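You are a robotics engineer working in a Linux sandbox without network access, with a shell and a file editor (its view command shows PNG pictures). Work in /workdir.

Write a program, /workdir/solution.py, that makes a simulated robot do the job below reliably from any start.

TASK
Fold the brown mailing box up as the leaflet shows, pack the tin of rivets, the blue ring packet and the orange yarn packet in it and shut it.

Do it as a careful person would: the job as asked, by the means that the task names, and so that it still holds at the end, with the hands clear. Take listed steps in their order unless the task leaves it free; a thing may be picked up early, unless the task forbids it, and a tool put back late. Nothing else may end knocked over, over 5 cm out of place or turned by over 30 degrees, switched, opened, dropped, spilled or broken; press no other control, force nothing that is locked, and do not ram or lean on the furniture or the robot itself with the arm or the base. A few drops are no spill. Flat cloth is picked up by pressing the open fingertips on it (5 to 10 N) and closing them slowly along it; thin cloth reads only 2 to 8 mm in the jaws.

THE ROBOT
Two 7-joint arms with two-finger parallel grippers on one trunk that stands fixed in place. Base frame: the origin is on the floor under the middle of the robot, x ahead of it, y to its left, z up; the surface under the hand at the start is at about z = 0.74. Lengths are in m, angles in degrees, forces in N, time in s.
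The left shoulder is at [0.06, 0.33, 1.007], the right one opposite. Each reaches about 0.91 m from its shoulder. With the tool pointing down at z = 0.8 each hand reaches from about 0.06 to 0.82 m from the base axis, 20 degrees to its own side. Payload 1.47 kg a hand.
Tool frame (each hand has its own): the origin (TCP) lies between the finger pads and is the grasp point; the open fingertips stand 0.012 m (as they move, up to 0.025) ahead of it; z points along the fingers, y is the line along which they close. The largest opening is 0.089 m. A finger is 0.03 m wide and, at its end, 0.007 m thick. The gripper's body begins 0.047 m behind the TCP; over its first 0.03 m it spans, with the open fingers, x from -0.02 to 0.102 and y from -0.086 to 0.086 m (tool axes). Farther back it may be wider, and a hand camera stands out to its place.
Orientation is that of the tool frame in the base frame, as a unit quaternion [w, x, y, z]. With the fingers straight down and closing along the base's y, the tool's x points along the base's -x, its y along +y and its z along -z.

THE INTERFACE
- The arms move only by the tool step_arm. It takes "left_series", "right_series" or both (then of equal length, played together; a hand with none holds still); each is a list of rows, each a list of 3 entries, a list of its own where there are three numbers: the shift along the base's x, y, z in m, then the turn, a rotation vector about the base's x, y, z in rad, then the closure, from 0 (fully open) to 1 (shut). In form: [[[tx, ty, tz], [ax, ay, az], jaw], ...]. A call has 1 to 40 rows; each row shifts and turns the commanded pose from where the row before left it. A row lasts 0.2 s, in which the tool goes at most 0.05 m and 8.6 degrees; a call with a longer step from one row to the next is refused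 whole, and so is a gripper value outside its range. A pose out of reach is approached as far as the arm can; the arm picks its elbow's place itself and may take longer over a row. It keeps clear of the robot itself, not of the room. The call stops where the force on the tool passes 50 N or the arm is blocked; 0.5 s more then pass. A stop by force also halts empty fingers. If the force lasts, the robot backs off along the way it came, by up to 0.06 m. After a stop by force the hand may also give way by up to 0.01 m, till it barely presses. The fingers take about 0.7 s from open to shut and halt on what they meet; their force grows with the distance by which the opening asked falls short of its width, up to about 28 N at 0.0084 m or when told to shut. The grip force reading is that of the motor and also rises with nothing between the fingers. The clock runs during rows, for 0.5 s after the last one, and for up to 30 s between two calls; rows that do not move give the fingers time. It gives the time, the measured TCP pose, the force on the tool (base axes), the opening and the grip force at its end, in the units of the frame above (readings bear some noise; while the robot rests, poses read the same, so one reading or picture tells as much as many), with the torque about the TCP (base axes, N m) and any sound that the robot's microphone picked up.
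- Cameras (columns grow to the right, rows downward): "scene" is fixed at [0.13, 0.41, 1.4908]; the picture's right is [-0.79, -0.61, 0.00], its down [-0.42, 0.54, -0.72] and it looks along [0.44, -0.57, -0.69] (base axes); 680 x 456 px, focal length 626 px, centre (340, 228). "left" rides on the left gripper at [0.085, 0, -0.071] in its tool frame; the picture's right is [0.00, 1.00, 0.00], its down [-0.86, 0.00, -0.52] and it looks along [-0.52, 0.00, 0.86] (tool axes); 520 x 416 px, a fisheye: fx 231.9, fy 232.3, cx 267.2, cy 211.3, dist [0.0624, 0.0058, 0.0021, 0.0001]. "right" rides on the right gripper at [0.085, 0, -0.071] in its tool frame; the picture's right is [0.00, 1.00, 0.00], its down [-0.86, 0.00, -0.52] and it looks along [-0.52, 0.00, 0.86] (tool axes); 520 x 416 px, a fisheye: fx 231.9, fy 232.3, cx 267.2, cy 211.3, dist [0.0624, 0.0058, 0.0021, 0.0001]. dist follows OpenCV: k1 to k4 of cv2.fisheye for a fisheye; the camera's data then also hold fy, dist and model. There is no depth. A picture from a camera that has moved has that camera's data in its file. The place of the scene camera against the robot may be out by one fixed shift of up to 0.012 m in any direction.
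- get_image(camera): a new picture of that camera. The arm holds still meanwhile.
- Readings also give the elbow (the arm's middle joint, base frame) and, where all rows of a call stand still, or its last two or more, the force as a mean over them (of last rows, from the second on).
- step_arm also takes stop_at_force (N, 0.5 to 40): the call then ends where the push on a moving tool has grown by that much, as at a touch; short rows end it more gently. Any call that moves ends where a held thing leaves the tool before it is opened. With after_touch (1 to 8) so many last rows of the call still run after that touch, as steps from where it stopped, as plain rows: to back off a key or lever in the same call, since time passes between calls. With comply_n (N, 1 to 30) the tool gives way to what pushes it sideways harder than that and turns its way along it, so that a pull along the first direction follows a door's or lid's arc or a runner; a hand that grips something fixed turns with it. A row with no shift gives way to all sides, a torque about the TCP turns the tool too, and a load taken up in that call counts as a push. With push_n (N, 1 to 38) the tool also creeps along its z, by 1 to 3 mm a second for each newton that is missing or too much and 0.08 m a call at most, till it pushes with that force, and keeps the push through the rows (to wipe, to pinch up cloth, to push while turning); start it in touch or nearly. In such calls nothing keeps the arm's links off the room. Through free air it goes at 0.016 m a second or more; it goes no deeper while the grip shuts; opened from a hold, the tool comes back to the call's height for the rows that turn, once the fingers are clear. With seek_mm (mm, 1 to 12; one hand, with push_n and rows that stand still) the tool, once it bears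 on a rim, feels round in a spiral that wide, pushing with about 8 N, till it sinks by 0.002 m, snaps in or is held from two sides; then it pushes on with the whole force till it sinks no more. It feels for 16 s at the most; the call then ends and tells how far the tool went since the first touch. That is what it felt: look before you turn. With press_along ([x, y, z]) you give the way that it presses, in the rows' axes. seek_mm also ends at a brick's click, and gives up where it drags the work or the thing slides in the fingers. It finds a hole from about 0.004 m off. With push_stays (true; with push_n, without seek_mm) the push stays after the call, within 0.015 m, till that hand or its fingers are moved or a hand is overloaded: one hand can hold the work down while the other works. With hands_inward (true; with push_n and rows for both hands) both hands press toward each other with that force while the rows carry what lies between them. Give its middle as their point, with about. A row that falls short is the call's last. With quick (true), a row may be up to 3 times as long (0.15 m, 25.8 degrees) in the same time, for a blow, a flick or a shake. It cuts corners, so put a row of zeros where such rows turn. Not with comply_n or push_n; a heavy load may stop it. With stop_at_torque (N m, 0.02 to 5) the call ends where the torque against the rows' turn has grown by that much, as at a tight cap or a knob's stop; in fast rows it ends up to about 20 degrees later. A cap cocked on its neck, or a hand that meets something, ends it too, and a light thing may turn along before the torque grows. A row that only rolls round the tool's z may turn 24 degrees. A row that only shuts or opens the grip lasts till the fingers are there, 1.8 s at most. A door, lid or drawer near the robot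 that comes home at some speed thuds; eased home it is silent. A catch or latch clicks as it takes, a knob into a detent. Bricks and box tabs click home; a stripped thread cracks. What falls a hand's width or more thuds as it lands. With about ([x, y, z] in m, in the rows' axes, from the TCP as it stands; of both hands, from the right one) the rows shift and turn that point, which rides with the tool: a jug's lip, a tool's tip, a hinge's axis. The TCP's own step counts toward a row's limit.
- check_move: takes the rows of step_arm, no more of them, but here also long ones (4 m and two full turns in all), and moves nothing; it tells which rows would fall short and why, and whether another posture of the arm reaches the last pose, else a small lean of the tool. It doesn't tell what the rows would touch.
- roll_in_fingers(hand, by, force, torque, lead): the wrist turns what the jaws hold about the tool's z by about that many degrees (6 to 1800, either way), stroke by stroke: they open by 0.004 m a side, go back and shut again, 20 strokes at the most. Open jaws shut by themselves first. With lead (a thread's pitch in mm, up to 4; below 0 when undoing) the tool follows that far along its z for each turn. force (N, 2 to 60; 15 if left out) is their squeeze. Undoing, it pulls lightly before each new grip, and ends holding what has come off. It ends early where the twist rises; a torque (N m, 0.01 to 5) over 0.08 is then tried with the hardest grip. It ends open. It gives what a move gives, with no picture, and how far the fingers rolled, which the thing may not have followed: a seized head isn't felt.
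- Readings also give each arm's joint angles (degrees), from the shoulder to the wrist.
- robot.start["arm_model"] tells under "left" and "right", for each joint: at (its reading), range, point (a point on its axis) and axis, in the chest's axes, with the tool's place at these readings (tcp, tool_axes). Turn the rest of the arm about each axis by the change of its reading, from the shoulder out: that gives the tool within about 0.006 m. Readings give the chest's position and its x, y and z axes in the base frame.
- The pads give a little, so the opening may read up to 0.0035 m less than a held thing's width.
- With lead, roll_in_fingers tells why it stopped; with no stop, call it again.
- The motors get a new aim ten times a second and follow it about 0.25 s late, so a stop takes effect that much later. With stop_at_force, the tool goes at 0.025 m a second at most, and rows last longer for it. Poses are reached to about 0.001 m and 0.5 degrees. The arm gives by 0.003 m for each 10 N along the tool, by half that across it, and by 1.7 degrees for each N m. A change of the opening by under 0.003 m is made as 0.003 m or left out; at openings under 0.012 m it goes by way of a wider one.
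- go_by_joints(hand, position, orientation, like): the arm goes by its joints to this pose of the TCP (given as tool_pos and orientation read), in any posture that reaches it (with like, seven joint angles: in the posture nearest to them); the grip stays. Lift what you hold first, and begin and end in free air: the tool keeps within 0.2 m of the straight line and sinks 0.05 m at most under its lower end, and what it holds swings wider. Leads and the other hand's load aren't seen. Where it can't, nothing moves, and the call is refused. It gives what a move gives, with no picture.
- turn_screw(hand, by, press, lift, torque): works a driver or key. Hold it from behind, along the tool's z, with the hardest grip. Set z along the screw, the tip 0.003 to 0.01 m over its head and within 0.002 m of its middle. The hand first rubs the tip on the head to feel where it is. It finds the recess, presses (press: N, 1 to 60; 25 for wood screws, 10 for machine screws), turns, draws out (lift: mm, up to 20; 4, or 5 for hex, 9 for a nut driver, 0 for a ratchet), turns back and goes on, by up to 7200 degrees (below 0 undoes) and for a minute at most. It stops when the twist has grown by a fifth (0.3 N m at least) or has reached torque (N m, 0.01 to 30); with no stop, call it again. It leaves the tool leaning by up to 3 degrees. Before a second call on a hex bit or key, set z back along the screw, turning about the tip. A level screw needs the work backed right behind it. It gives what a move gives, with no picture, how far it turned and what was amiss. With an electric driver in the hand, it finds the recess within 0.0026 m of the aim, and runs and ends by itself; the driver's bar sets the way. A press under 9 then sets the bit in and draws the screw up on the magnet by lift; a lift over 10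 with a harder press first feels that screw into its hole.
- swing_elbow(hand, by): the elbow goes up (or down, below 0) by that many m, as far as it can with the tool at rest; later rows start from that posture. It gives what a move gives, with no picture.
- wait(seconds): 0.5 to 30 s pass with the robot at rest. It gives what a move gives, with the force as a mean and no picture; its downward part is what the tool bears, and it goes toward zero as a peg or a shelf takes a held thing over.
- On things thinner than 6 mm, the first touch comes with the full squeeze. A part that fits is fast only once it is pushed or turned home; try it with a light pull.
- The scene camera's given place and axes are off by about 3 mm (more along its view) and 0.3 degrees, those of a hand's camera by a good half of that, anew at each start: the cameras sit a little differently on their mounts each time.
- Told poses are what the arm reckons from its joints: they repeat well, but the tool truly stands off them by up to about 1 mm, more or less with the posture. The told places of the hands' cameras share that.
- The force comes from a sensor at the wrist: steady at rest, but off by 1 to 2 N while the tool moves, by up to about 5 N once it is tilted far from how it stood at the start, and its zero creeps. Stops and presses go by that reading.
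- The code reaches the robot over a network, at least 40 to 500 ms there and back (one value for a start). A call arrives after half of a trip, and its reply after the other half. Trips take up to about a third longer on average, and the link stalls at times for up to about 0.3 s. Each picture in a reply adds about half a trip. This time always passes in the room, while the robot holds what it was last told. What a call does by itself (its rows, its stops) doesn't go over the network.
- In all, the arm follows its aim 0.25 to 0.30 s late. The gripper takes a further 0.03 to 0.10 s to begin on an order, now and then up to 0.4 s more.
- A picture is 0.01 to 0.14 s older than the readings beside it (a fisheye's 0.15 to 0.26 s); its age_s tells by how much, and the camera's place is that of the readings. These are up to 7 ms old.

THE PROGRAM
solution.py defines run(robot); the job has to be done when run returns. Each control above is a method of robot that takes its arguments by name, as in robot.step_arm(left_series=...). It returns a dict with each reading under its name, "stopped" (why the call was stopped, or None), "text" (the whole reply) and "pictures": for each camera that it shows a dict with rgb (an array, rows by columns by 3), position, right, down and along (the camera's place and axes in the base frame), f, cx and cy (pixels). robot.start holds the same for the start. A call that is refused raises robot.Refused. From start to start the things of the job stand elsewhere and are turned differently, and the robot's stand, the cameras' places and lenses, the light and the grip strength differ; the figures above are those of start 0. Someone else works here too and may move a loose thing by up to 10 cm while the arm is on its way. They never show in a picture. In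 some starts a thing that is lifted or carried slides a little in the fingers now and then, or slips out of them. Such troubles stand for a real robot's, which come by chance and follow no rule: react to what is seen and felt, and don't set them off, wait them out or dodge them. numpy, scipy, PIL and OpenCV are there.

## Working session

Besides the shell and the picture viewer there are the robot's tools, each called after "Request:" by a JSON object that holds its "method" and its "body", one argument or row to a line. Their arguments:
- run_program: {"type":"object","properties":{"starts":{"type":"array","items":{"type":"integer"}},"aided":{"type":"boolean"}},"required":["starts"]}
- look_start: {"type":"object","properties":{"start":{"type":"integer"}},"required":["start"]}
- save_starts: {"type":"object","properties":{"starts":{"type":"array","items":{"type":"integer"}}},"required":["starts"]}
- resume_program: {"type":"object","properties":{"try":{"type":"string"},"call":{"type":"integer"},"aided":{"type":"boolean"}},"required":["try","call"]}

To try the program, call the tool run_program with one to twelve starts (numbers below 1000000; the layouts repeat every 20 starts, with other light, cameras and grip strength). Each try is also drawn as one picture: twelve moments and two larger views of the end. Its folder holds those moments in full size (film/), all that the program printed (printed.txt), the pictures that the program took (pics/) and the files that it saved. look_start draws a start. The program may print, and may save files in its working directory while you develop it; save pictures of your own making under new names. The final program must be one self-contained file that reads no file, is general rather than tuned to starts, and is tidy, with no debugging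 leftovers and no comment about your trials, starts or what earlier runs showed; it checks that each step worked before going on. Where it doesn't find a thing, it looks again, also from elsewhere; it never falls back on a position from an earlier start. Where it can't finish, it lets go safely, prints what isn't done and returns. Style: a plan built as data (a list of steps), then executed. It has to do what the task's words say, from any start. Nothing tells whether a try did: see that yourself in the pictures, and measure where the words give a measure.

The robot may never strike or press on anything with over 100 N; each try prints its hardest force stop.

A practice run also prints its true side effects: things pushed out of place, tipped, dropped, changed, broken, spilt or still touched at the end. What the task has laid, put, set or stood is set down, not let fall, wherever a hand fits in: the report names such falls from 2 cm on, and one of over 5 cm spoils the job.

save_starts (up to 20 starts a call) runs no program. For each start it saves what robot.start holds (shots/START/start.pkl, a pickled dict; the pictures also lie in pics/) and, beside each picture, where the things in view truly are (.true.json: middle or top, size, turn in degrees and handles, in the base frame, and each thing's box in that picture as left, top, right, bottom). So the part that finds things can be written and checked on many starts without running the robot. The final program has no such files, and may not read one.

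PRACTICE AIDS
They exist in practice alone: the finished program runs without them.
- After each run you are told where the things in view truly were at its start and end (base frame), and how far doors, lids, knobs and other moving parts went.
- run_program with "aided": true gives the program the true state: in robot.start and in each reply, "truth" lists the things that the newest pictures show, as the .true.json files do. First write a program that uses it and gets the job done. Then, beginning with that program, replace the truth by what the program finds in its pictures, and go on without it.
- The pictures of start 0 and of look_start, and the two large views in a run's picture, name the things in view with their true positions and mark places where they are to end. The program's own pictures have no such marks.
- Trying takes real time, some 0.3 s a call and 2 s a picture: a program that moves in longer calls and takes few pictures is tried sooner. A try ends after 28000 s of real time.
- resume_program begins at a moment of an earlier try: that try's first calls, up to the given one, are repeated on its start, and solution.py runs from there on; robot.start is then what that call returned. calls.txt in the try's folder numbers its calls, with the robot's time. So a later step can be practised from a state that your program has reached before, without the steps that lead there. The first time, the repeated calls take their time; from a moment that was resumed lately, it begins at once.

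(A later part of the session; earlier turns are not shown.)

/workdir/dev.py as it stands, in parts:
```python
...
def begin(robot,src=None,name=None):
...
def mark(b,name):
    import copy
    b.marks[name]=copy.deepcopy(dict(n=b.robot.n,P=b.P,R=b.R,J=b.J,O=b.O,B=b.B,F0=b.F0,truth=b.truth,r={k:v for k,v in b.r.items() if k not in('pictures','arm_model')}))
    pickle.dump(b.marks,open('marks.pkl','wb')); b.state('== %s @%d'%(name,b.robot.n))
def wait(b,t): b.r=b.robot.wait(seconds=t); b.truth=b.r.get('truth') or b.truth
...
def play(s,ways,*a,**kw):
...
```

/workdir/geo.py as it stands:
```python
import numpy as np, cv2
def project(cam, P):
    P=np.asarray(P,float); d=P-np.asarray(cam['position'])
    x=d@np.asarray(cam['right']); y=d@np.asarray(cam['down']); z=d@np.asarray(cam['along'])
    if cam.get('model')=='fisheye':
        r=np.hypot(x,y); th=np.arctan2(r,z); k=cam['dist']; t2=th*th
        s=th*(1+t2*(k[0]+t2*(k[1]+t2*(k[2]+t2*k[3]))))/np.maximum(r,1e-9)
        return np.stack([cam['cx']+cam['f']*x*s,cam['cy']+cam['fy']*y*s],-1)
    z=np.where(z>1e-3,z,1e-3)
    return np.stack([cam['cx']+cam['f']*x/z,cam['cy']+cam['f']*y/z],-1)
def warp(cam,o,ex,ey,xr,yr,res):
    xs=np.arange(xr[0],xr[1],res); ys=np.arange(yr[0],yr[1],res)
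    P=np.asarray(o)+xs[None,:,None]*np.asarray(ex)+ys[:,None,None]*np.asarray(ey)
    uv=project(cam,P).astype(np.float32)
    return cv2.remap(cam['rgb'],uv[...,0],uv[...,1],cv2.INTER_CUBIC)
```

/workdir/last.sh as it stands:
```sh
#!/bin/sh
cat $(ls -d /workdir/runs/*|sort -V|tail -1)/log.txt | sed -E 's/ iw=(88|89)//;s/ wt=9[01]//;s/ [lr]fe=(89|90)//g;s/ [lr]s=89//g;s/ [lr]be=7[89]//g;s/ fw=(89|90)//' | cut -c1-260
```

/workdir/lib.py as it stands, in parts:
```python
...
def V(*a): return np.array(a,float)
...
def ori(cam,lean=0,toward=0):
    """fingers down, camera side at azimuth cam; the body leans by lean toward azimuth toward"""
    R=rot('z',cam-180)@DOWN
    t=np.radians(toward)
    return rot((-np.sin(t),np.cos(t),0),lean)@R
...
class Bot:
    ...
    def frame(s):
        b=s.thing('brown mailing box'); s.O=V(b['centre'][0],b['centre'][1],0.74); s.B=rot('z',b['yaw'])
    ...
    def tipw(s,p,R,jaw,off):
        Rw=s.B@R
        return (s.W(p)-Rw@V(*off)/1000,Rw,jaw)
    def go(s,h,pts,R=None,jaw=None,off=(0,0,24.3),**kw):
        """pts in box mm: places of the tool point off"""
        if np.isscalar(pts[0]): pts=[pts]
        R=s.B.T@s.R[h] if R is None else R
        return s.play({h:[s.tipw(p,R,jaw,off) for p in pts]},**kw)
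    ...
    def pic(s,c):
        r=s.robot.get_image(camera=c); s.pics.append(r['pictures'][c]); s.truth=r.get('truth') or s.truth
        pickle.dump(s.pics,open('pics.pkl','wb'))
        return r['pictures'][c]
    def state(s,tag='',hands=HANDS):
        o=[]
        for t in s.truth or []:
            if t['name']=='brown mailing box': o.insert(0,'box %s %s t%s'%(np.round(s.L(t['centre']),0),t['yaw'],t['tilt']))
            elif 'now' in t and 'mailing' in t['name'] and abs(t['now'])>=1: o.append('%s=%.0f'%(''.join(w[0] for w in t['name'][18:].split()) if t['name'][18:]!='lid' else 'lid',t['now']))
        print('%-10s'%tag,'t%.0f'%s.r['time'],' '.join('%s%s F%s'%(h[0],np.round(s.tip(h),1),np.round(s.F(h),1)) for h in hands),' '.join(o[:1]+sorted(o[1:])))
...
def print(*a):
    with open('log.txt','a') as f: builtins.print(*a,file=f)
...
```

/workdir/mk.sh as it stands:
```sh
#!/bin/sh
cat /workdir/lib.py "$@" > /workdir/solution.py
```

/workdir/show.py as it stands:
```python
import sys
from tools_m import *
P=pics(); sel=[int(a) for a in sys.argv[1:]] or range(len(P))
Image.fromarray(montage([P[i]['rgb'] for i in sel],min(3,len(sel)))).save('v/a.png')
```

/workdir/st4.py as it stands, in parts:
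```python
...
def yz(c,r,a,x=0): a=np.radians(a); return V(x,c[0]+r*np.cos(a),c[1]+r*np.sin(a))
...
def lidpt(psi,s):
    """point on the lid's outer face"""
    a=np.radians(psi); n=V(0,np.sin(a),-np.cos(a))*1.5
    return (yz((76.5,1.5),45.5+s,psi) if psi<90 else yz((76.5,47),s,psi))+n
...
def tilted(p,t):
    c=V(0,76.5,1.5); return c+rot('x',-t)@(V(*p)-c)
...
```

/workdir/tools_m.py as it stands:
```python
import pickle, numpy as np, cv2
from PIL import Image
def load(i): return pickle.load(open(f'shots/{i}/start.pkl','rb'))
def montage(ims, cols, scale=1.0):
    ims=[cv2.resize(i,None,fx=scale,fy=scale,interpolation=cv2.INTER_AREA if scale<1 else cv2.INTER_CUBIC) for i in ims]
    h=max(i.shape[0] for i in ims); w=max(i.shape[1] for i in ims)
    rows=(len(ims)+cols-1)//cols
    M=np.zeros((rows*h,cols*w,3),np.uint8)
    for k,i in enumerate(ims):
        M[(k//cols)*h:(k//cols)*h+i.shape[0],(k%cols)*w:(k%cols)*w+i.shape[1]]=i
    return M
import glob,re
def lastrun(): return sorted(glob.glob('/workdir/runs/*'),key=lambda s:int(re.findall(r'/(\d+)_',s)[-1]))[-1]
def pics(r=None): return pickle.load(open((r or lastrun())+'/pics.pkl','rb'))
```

```bash
cd /workdir; ./last.sh; python3 show.py
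```

```text
  hold [11.1  1.8 31.4] [-1.1 -2.5 17.8]
tilt0      t524 l[ -3.7 -88.4  17.9] F[ 0.5 -9.7  1.1] r[ -1.2 153.1   8. ] F[-0.6  2.9 18.1] box [-2.  3.  2.] 176.0 t0 fw=91 lf=65 llw=95 rlw=99
tilt10     t525 l[ -3.5 -82.4  43.2] F[ 0.3 -8.8  2.5] r[ -1.2 153.2   8. ] F[-0.7  3.  18.1] box [-2.  5. 14.] 176.0 t10 bw=10 fw=91 lf=65 llw=95 rlw=99
tilt25     t526 l[ -3.5 -67.1  79.6] F[  2.  -11.7   5.2] r[ -1.1 153.4   8. ] F[-0.8  3.5 17.8] box [-3. 10. 35.] 176.0 t23 bw=18 fw=91 lf=65 lid=5 llw=95 rlw=99
tilt40     t528 l[ -5.  -43.7 112.6] F[  3.7 -14.7  10.4] r[ -1.2 154.4   8. ] F[-0.9  5.  17.3] box [-4. 20. 55.] 176.0 t36 bw=25 fw=91 iw=93 lbe=80 lf=65 lid=11 llw=95 rbe=80 rlw=99 wt=86
tilt55     t530 l[ -4.4  -5.5 134.7] F[-0.1 -3.6  6.7] r[ -1.2 154.6   8. ] F[-0.7  4.9 17.8] box [-4. 36. 64.] 176.0 t54 bw=54 fw=91 iw=96 lbe=86 lf=65 llw=95 rbe=86 rlw=99 wt=84
tilt70     t532 l[ -3.5  32.3 149.7] F[ 0.8 -1.6  6.7] r[ -1.2 154.6   8. ] F[-0.7  4.8 17.8] box [-3. 54. 73.] 176.0 t69 bw=69 fw=91 iw=96 lbe=88 lf=65 llw=95 rbe=88 rlw=99 wt=84
tilt82     t533 l[ -2.6  63.4 154.3] F[-0.5 -0.3  6.9] r[ -1.2 154.5   8. ] F[-0.6  4.9 18. ] box [-3. 69. 77.] 176.0 t81 bw=81 fw=91 iw=96 lbe=89 lf=65 llw=95 rbe=89 rlw=99 wt=84
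tilt92     t534 l[ -2.2  89.5 155.5] F[0.7 0.  9.2] r[ -1.2 154.5   8. ] F[-0.6  4.9 17.9] box [-2. 82. 78.] 176.0 t91 bw=90 iw=96 lbe=90 llw=95 rbe=90 rlw=99 wt=84
held       t543 l[ -2.2  89.4 155.5] F[0.5 0.1 9.2] r[ -1.2 154.4   8. ] F[-0.8  4.8 17.9] box [-2. 82. 78.] 176.0 t91 bw=90 iw=96 lbe=90 llw=95 rbe=90 rlw=99 wt=84
back       t545 l[ -4.9 -37.9 110.8] F[-3.2 -2.6  4.1] r[ -1.3 154.3   8. ] F[ 0.   4.9 18.5] box [-4. 22. 50.] 176.0 t40 bw=40 fw=91 iw=96 lbe=84 lf=65 llw=95 rbe=84 rlw=99 wt=84
free       t546 l[ -0.6 -66.1 133. ] F[-0.1  1.1  0.1] r[ -1.3 154.4   8. ] F[-0.1  4.5 18.6] box [-4. 22. 50.] 176.0 t40 bw=40 iw=96 lbe=84 lf=65 llw=95 rbe=84 rlw=99 wt=84
== tilted @236 t548 l[ -1.  -66.  132.8] F[-0.1  1.  -0.3] r[  0.4 299.5 170.3] F[-0.5 -0.4  0. ] box [-3. 22. 50.] 176.0 t40 iw=96 lbe=84 lf=65 llw=95 rbe=84 rlw=99 wt=84
down       t552 l[ -0.9 -71.4  47.4] F[-0.1  0.7 -0.4] r[  0.1 299.2 170.3] F[-0.3 -0.4 -0.1] box [-4. 10.  1.] 176.0 t0 bw=41 iw=96 lbe=85 lf=65 llw=95 rbe=85 wt=84
== down @240 t554 l[ -0.9 -72.2 111. ] F[ 0.   1.1 -0.2] r[  0.1 299.1 170.3] F[-0.5 -0.4  0. ] box [-4. 10.  1.] 176.0 t0 iw=96 lbe=85 lf=65 llw=95 rbe=85 rlw=99 wt=84
```

```bash
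cd /workdir
cat >> st4.py <<'EOF'
def push_lid(b,pts,**kw):
    w=[]
    for psi,s,lean in pts:
        R=ori(90,lean,90); p=lidpt(psi,s)
        if psi<90-lean: p=lidpt(psi,142)+R[:,2]*(142-s)
        w.append(b.tipw(p,R,1,(-15,0,24)))
    return w
def flappt(phi,th,d):
    h=yz((76.5,47),142,180-phi); a=180-phi+th
    return yz(h[1:],d,a)+V(0,np.sin(np.radians(a)),-np.cos(np.radians(a)))*1.5
def shut(b):
    RL=ori(270,25,-90); off=(-15,0,24)
    b.go('left',[(0,-88,90),(0,-88,25),(0,-78,25)],RL,1,off=off)
    R=ori(90,20,90); p=lidpt(41,142)+R[:,2]*18
    b.go('right',[p+V(0,30,60),p+V(0,30,0)],R,1,off=off)
    for pts in ([(41,124,20),(55,124,20),(70,124,20)],[(80,124,20),(90,124,20)],[(105,105,20),(120,85,20)],[(130,70,20)],[(140,58,20)],[(150,48,15)],[(158,45,10)]):
        b.play({'right':push_lid(b,pts)},step=0.015,still=1); b.state('psi%d'%pts[-1][0])
    b.pic('left'); mark(b,'ajar')
    b.go('left',[(0,-100,30),(0,-105,72),flappt(22,55,26),flappt(22,80,25),flappt(22,104,24)],RL,off=off,step=0.012,still=1); b.state('flap')
    for phi in (17,12):
        b.play({'right':push_lid(b,[(180-phi,45,5)]),'left':[b.tipw(flappt(phi,104,22),RL,1,off)]},step=0.005,still=1); b.state('phi%d'%phi)
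    b.go('left',[(0,-90,65),(0,-90,100)],RL,off=off,still=1); b.state('tucked')
    b.play({'right':push_lid(b,[(175,45,5),(180,45,0),(186,45,0)])},step=0.003,still=1); b.state('closed')
    b.go('right',(0,20,55)); b.go('right',(0,-30,55));b.go('right',(0,-30,42),step=0.004); b.state('pressed')
    b.go('right',(0,-30,130),still=2); b.state('free'); wait(b,10); b.state('later'); b.pic('right'); b.pic('left'); wait(b,30); b.state('later')
EOF
cat > e1.py <<'EOF'
def run(robot):
    b=begin(robot,'037','down'); b.frame()
    shut(b)
EOF
./mk.sh dev.py st1.py st2.py st3.py st4.py e1.py
```

```text
(no output)
```

Request:
{"method": "resume_program", "body": {
  "try": "037_start14",
  "call": 240,
  "aided": true
}}

```text
start 14: the program ran to its end; ended at 624 s after 23 calls; force stops 0; side effects: none; picture: runs/038_start14/film.png
truly, at the start (base frame, m): brown mailing box middle [0.496, -0.154, 0.741], turned -180.0 degrees; tin of rivets middle [0.502, 0.196, 0.754], turned -89.0 degrees; brown mailing box inside top [0.496, -0.156, 0.743], turned -180.0 degrees; blue ring packet middle [0.582, 0.197, 0.754], turned -89.0 degrees; orange yarn packet middle [0.66, 0.198, 0.754], turned -89.0 degrees; brown mailing box right side middle [0.397, -0.155, 0.741], turned to -0.0 degrees (shut 90.0, open 0.0); brown mailing box right back ear middle [0.398, -0.253, 0.741], turned to 0.0 degrees (shut 90.0, open 0.0); brown mailing box back wall middle [0.497, -0.253, 0.741], turned to -0.0 degrees (shut 90.0, open 0.0); brown mailing box right front ear middle [0.396, -0.053, 0.741], turned to -0.0 degrees (shut 90.0, open 0.0); brown mailing box front wall middle [0.496, -0.055, 0.741], turned to -0.0 degrees (shut 90.0, open 0.0);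 brown mailing box wall top middle [0.495, -0.029, 0.741], turned to -0.0 degrees (shut 90.0, open 0.0); brown mailing box left side middle [0.595, -0.153, 0.741], turned to -0.0 degrees (shut 90.0, open 0.0); brown mailing box right lid wing middle [0.408, -0.351, 0.741], turned to 0.0 degrees (shut 90.0, open 0.0); brown mailing box inner wall middle [0.495, -0.003, 0.741], turned to 0.0 degrees (shut 90.0, open 0.0); brown mailing box left back ear middle [0.596, -0.252, 0.741], turned to 0.0 degrees (shut 90.0, open 0.0); brown mailing box lid middle [0.497, -0.347, 0.741], turned to 0.0 degrees (shut 90.0, open 0.0)
truly, at the end (base frame, m): brown mailing box inside top [0.509, -0.075, 0.743], turned 176.0 degrees; blue ring packet middle [0.582, 0.197, 0.754], turned -89.0 degrees; orange yarn packet middle [0.66, 0.198, 0.754], turned -89.0 degrees; brown mailing box wall top middle [0.514, 0.0, 0.787], turned to 83.6 degrees (shut 90.0, open 0.0); brown mailing box front wall middle [0.514, 0.003, 0.764], turned to 89.4 degrees (shut 90.0, open 0.0); brown mailing box inner wall middle [0.514, -0.004, 0.765], turned to 95.5 degrees (shut 90.0, open 0.0); brown mailing box lid middle [0.508, -0.08, 0.783], turned to 93.8 degrees (shut 90.0, open 0.0); brown mailing box right lid wing middle [0.439, -0.073, 0.766], turned to 99.0 degrees (shut 90.0, open 0.0); brown mailing box left lid wing middle [0.579, -0.082, 0.766], turned to 95.2 degrees (shut 90.0, open 0.0); brown mailing box right side middle [0.432, -0.068, 0.764], turned to 89.5 degrees (shut 90.0, open 0.0); brown mailing box left side middle [0.585, -0.079, 0.764], turned to 89.5 degrees (shut 90.0, open 0.0); brown mailing box back wall middle [0.504, -0.15, 0.764], turned to 88.6 degrees (shut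 90.0, open 0.0); small picking board middle [0.582, 0.197, 0.743], turned -89.0 degrees; box folding leaflet middle [0.846, -0.042, 0.873], turned -88.0 degrees
truly, parts that move: brown mailing box right side turns from 90 (shut) to 0 (open) degrees: -0 at the start, -0 to 89.5 on the way, 89.5 at the end; brown mailing box right back ear turns from 90 (shut) to 0 (open) degrees: 0 at the start, 0 to 90.1 on the way, 89.5 at the end; brown mailing box back wall turns from 90 (shut) to 0 (open) degrees: -0 at the start, -0.1 to 90.6 on the way, 88.6 at the end; brown mailing box right front ear turns from 90 (shut) to 0 (open) degrees: -0 at the start, -0 to 90.9 on the way, 89.6 at the end; brown mailing box front wall turns from 90 (shut) to 0 (open) degrees: -0 at the start, -0 to 90.6 on the way, 89.4 at the end; brown mailing box wall top turns from 90 (shut) to 0 (open) degrees: -0 at the start, -0 to 90.4 on the way, 83.6 at the end; brown mailing box left side turns from 90 (shut) to 0 (open) degrees: -0 at the start, -0 to 89.5 on the way, 89.5 at the end; brown mailing box right lid wing turns from 90 (shut) to 0 (open) degrees: 0 at the start, 0 to 99.1 on the way, 99 at the end
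```

```bash
cd /workdir; ./last.sh; python3 show.py
```

```text
psi70      t560 l[ -1.1 -90.3  19.4] F[-0.5  1.   0.4] r[ -0.  149.3 155.7] F[-0.5 -0.1  0. ] box [-0.  2.  3.] 176.0 t1 bw=68 iw=96 lf=65 lid=3 llw=95 rlw=99 wt=84
psi90      t562 l[ -1.1 -90.4  19.4] F[-0.3  0.8  0.5] r[ -0.2  91.3 166.4] F[-0.3 -0.1  0.1] box [-0.  2.  3.] 176.0 t1 bw=86 iw=96 lf=65 lid=6 llw=95 rlw=99 wt=84
psi120     t564 l[ -1.2 -90.5  19.5] F[-0.4 -0.   0.5] r[  0.7  48.6 116. ] F[-0.1  0.7  0.6] box [-0.  1.  2.] 176.0 t0 bw=91 iw=95 lbe=90 lf=65 lid=30 llw=95 rbe=90 rlw=99 wt=84
psi130     t565 l[ -1.  -90.2  19.4] F[-0.3  0.9  0.6] r[ 0.3 45.5 97.6] F[-0.3  0.4  1.5] box [-1.  2.  1.] 176.0 t0 bw=91 iw=95 lbe=90 lf=65 lid=40 llw=95 rbe=90 rlw=99 wt=84
psi140     t566 l[ -1.2 -90.4  19.4] F[-0.5  0.9  0.4] r[-0.4 46.5 81.3] F[-0.9 -0.3  1.7] box [-1.  2.  1.] 176.0 t0 bw=90 iw=96 lbe=90 lf=65 lid=50 llw=95 rbe=90 rlw=99 wt=84
psi150     t567 l[ -1.1 -90.2  19.4] F[-0.3  0.9  0.2] r[ 0.1 49.9 68.9] F[-0.1  0.6  1.6] box [-1.  2.  1.] 176.0 t0 bw=91 iw=96 lbe=90 lf=65 lid=60 llw=95 rbe=90 rlw=99 wt=84
psi158     t568 l[ -1.1 -90.4  19.4] F[-0.5  0.9  0.3] r[-0.7 49.8 64.1] F[ 0.7 -0.1  2.4] box [-1.  2.  1.] 176.0 t0 bw=90 iw=96 lbe=90 lf=65 lid=66 llw=95 rbe=90 rlw=99 wt=84
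== ajar @250 t568 l[ -1.1 -90.4  19.4] F[-0.5  0.9  0.3] r[-0.7 49.8 64.1] F[ 0.7 -0.1  2.4] box [-1.  2.  1.] 176.0 t0 bw=90 iw=96 lbe=90 lf=65 lid=66 llw=95 rbe=90 rlw=99 wt=84
flap       t572 l[ -1.6 -72.7  71.3] F[-0.8 -1.8 -0.1] r[-0.5 50.8 63.4] F[-0.1  1.9  2. ] box [-1.  2.  1.] 176.0 t0 bw=90 iw=96 lbe=90 lf=101 lid=68 llw=95 rbe=90 rlw=99 wt=84
phi17      t573 l[ -0.9 -74.6  61. ] F[-0.3 -1.1  0. ] r[ 0.1 48.6 62. ] F[0.8 1.  3.6] box [-0.  3.  1.] 176.0 t0 bw=90 iw=96 lbe=90 lf=101 lid=72 llw=95 rbe=90 rlw=99 wt=84
phi12      t574 l[ -1.1 -76.1  48.8] F[-0.4 -0.8  0.1] r[-0.  47.3 57.6] F[-1.2  0.4  3. ] box [-1.  3.  1.] 176.0 t0 bw=90 iw=96 lbe=90 lf=100 lid=77 llw=95 rbe=90 rlw=99 wt=84
tucked     t576 l[  -1.2 -102.9   95. ] F[-0.5  0.7 -0.1] r[ 0.  47.1 57.4] F[-0.2  0.4  3.4] box [-1.  2.  1.] 176.0 t0 bw=90 iw=96 lbe=90 lf=96 lid=77 llw=95 rbe=90 rlw=99 wt=84
closed     t578 l[  -1.  -102.6   94.7] F[-0.2  0.7  0. ] r[-0.1 44.9 47.4] F[2.4 0.3 9. ] box [-1.  1.  1.] 176.0 t0 bw=89 iw=96 lbe=90 lf=88 lid=92 llw=95 rbe=90 rlw=99 wt=84
pressed    t581 l[  -1.2 -102.4   94.6] F[ 0.   0.9 -0.2] r[  0.1 -30.8  43.9] F[ 1.  -0.2  4. ] box [-1. -7.  1.] 176.0 t0 bw=89 iw=96 lf=86 lid=94 llw=95 ls=90 rlw=99 rs=90 wt=84
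free       t583 l[  -1.2 -102.4   94.5] F[-0.2  0.9 -0.2] r[  0.1 -31.  130.3] F[-0.4 -0.4 -0.1] box [-1. -7.  1.] 176.0 t0 bw=89 iw=96 lf=86 lid=94 llw=95 ls=90 rlw=99 rs=90 wt=84
later      t593 l[  -1.2 -102.4   94.5] F[-0.1  1.  -0.2] r[ -0.  -31.  130.2] F[-0.4 -0.5 -0.1] box [-1. -7.  1.] 176.0 t0 bw=89 iw=96 lf=86 lid=94 llw=95 ls=90 rlw=99 rs=90 wt=84
later      t624 l[  -1.2 -102.4   94.5] F[-0.1  1.  -0.2] r[ -0.  -31.  130.2] F[-0.4 -0.6 -0.2] box [-1. -7.  1.] 176.0 t0 bw=89 iw=96 lbe=90 lf=86 lid=94 llw=95 ls=90 rbe=90 rlw=99 rs=90 wt=84
```

View /workdir/v/a.png

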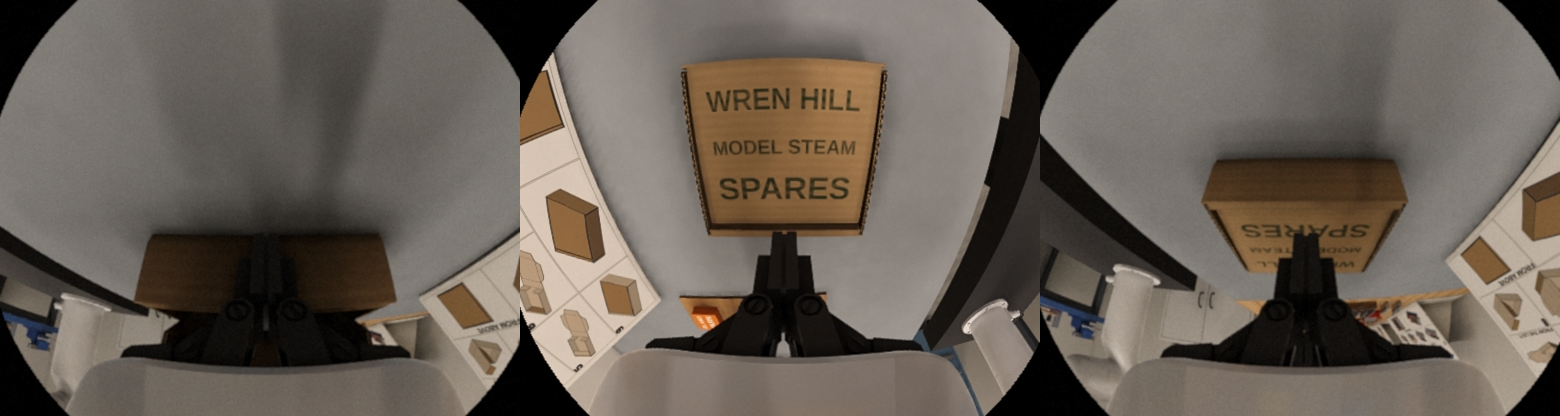

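```bash
cd /workdir; cat > survey.py <<'EOF'
import json,glob,numpy as np,cv2,pickle
from PIL import Image
from geo import *
from tools_m import *
def truth(i):
    T={}
    for f in glob.glob('shots/%d/pics/*.true.json'%i):
        d=json.load(open(f))
        for t in d['things']: T[t['name']]=t
    return T
if __name__=='__main__':
    ims=[]
    for i in range(20):
        T=truth(i); S=load(i)
        o=[]
        for n,t in T.items():
            if 'mailing box ' in n or 'goal' in n: continue
            o.append('%s %s %s'%(n.split()[-1][:5] if 'packet' not in n else n.split()[0],np.round(t.get('centre',t.get('top'))[:2],2),int(t.get('yaw',0))))
        print(i,' | '.join(sorted(o)))
        acc=None
        for c in ('scene','right','left'):
            cam=S['pictures'][c]
            xs=np.arange(1.0,0.1,-0.0035); ys=np.arange(0.5,-0.85,-0.0035)
            P=np.stack([np.repeat(xs[:,None],len(ys),1),np.repeat(ys[None],len(xs),0),np.full((len(xs),len(ys)),.74)],-1)
            if c=='scene': continue
            uv=project(cam,P).astype(np.float32); im=cv2.remap(cam['rgb'],uv[...,0],uv[...,1],cv2.INTER_LINEAR)
            d=np.linalg.norm(P[...,:2]-np.array(cam['position'][:2]),axis=2)+10*((uv[...,1]>345)|(uv[...,1]<0)|(np.hypot(uv[...,0]-cam['cx'],uv[...,1]-cam['cy'])>265))
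            if acc is None: acc=im; D=d
            else: acc=np.where((d<D)[...,None],im,acc)
        acc=np.ascontiguousarray(acc); cv2.putText(acc,str(i),(5,20),0,.7,(255,0,0),2)
        for x in (.2,.3,.4,.5): cv2.line(acc,(0,int((1-x)/.0035)),(12,int((1-x)/.0035)),(255,255,0))
        ims.append(acc)
    Image.fromarray(montage(ims,4)).save('v/a.png')
    print(json.load(open('shots/0/pics/000_left.true.json')).keys())
    print({n:t['size'] for i in range(20) for n,t in truth(i).items() if 'size' in t})
    print(set((n,tuple(t['size'])) for i in range(20) for n,t in truth(i).items() if 'size' in t and ('packet' in n or 'tin' in n or 'board' in n)))
EOF
python3 survey.py
```

```text
0 blue [0.64 0.22] -38 | board [0.64 0.22] -38 | box [ 0.57 -0.11] 158 | orange [0.69 0.28] -38 | rivet [0.59 0.15] -38
1 blue [0.46 0.17] 139 | board [0.46 0.17] 139 | box [ 0.47 -0.19] -151 | orange [0.41 0.11] 139 | rivet [0.51 0.23] 139 | t-shi [0.51 0.43] 0
2 blue [0.42 0.13] -112 | board [0.42 0.13] -112 | box [ 0.47 -0.22] 163 | orange [0.49 0.1 ] -112 | rivet [0.35 0.16] -112 | t-shi [0.51 0.38] 0
3 blue [0.58 0.04] -88 | board [0.58 0.04] -88 | box [ 0.42 -0.26] -177 | orange [0.66 0.05] -88 | rivet [0.5  0.04] -88 | t-shi [0.51 0.33] 0
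4 blue [0.57 0.09] -40 | board [0.57 0.09] -40 | box [ 0.66 -0.26] -173 | orange [0.62 0.15] -40 | rivet [0.52 0.03] -40 | t-shi [0.66 0.43] 0
5 blue [0.46 0.07] -116 | board [0.46 0.07] -116 | box [ 0.41 -0.26] 148 | orange [0.53 0.03] -116 | rivet [0.38 0.1 ] -116 | t-shi [0.51 0.33] 0
6 blue [0.56 0.23] 73 | board [0.56 0.23] 73 | box [ 0.54 -0.17] -129 | orange [0.49 0.26] 73 | rivet [0.64 0.21] 73
7 blue [0.45 0.16] 36 | board [0.45 0.16] 36 | box [ 0.41 -0.2 ] 147 | orange [0.41 0.22] 36 | rivet [0.5 0.1] 36
8 blue [0.57 0.07] 95 | board [0.57 0.07] 95 | box [ 0.62 -0.35] -176 | orange [0.49 0.06] 95 | rivet [0.65 0.08] 95 | t-shi [0.61 0.33] 0
9 blue [0.44 0.28] -78 | board [0.44 0.28] -78 | box [ 0.4  -0.05] 178 | leafl [ 0.7  -0.09] -94 | orange [0.52 0.29] -78 | rivet [0.37 0.26] -78
10 blue [0.47 0.14] 78 | board [0.47 0.14] 78 | box [ 0.48 -0.21] -169 | orange [0.39 0.16] 78 | rivet [0.55 0.12] 78
11 blue [0.59 0.26] 72 | box [ 0.52 -0.07] 146 | orange [0.52 0.28] 72 | rivet [0.67 0.24] 72
12 blue [0.47 0.25] 151 | box [ 0.46 -0.08] 178 | orange [0.43 0.18] 151 | rivet [0.51 0.32] 151
13 blue [0.59 0.13] 145 | board [0.59 0.13] 145 | box [ 0.58 -0.32] 175 | orange [0.54 0.06] 145 | rivet [0.63 0.2 ] 145 | t-shi [0.61 0.38] 0
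14 blue [0.58 0.2 ] -89 | box [ 0.5  -0.15] -180 | orange [0.66 0.2 ] -89 | rivet [0.5 0.2] -89
15 blue [0.38 0.18] 146 | board [0.38 0.18] 146 | box [ 0.42 -0.18] 148 | orange [0.33 0.11] 146 | rivet [0.42 0.25] 146
16 blue [0.51 0.1 ] 99 | box [ 0.5  -0.24] -169 | orange [0.43 0.09] 99 | rivet [0.59 0.12] 99
17 blue [0.53 0.1 ] -8 | board [0.53 0.1 ] -8 | box [ 0.56 -0.28] -159 | orange [0.54 0.18] -8 | rivet [0.52 0.02] -8
18 blue [0.54 0.12] 77 | board [0.54 0.12] 77 | box [ 0.62 -0.19] 169 | orange [0.46 0.14] 77 | rivet [0.61 0.1 ] 77 | t-shi [0.56 0.38] 0
19 blue [0.63 0.12] -97 | board [0.63 0.12] -97 | box [ 0.51 -0.18] -179 | orange [0.71 0.11] -97 | rivet [0.56 0.13] -97 | t-shi [0.61 0.48] 0
dict_keys(['time_s', 'things'])
{'brown mailing box': [0.153, 0.153, 0.003], 'tin of rivets': [0.047, 0.047, 0.017], 'brown mailing box inside': [0.126, 0.116], 'blue ring packet': [0.052, 0.04, 0.017], 'orange yarn packet': [0.048, 0.042, 0.017], 'small picking board': [0.09, 0.24, 0.006], 'box folding leaflet': [0.42, 0.193, 0.265]}
{('blue ring packet', (0.052, 0.04, 0.017)), ('tin of rivets', (0.047, 0.047, 0.017)), ('small picking board', (0.09, 0.24, 0.006)), ('orange yarn packet', (0.048, 0.042, 0.017))}
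```

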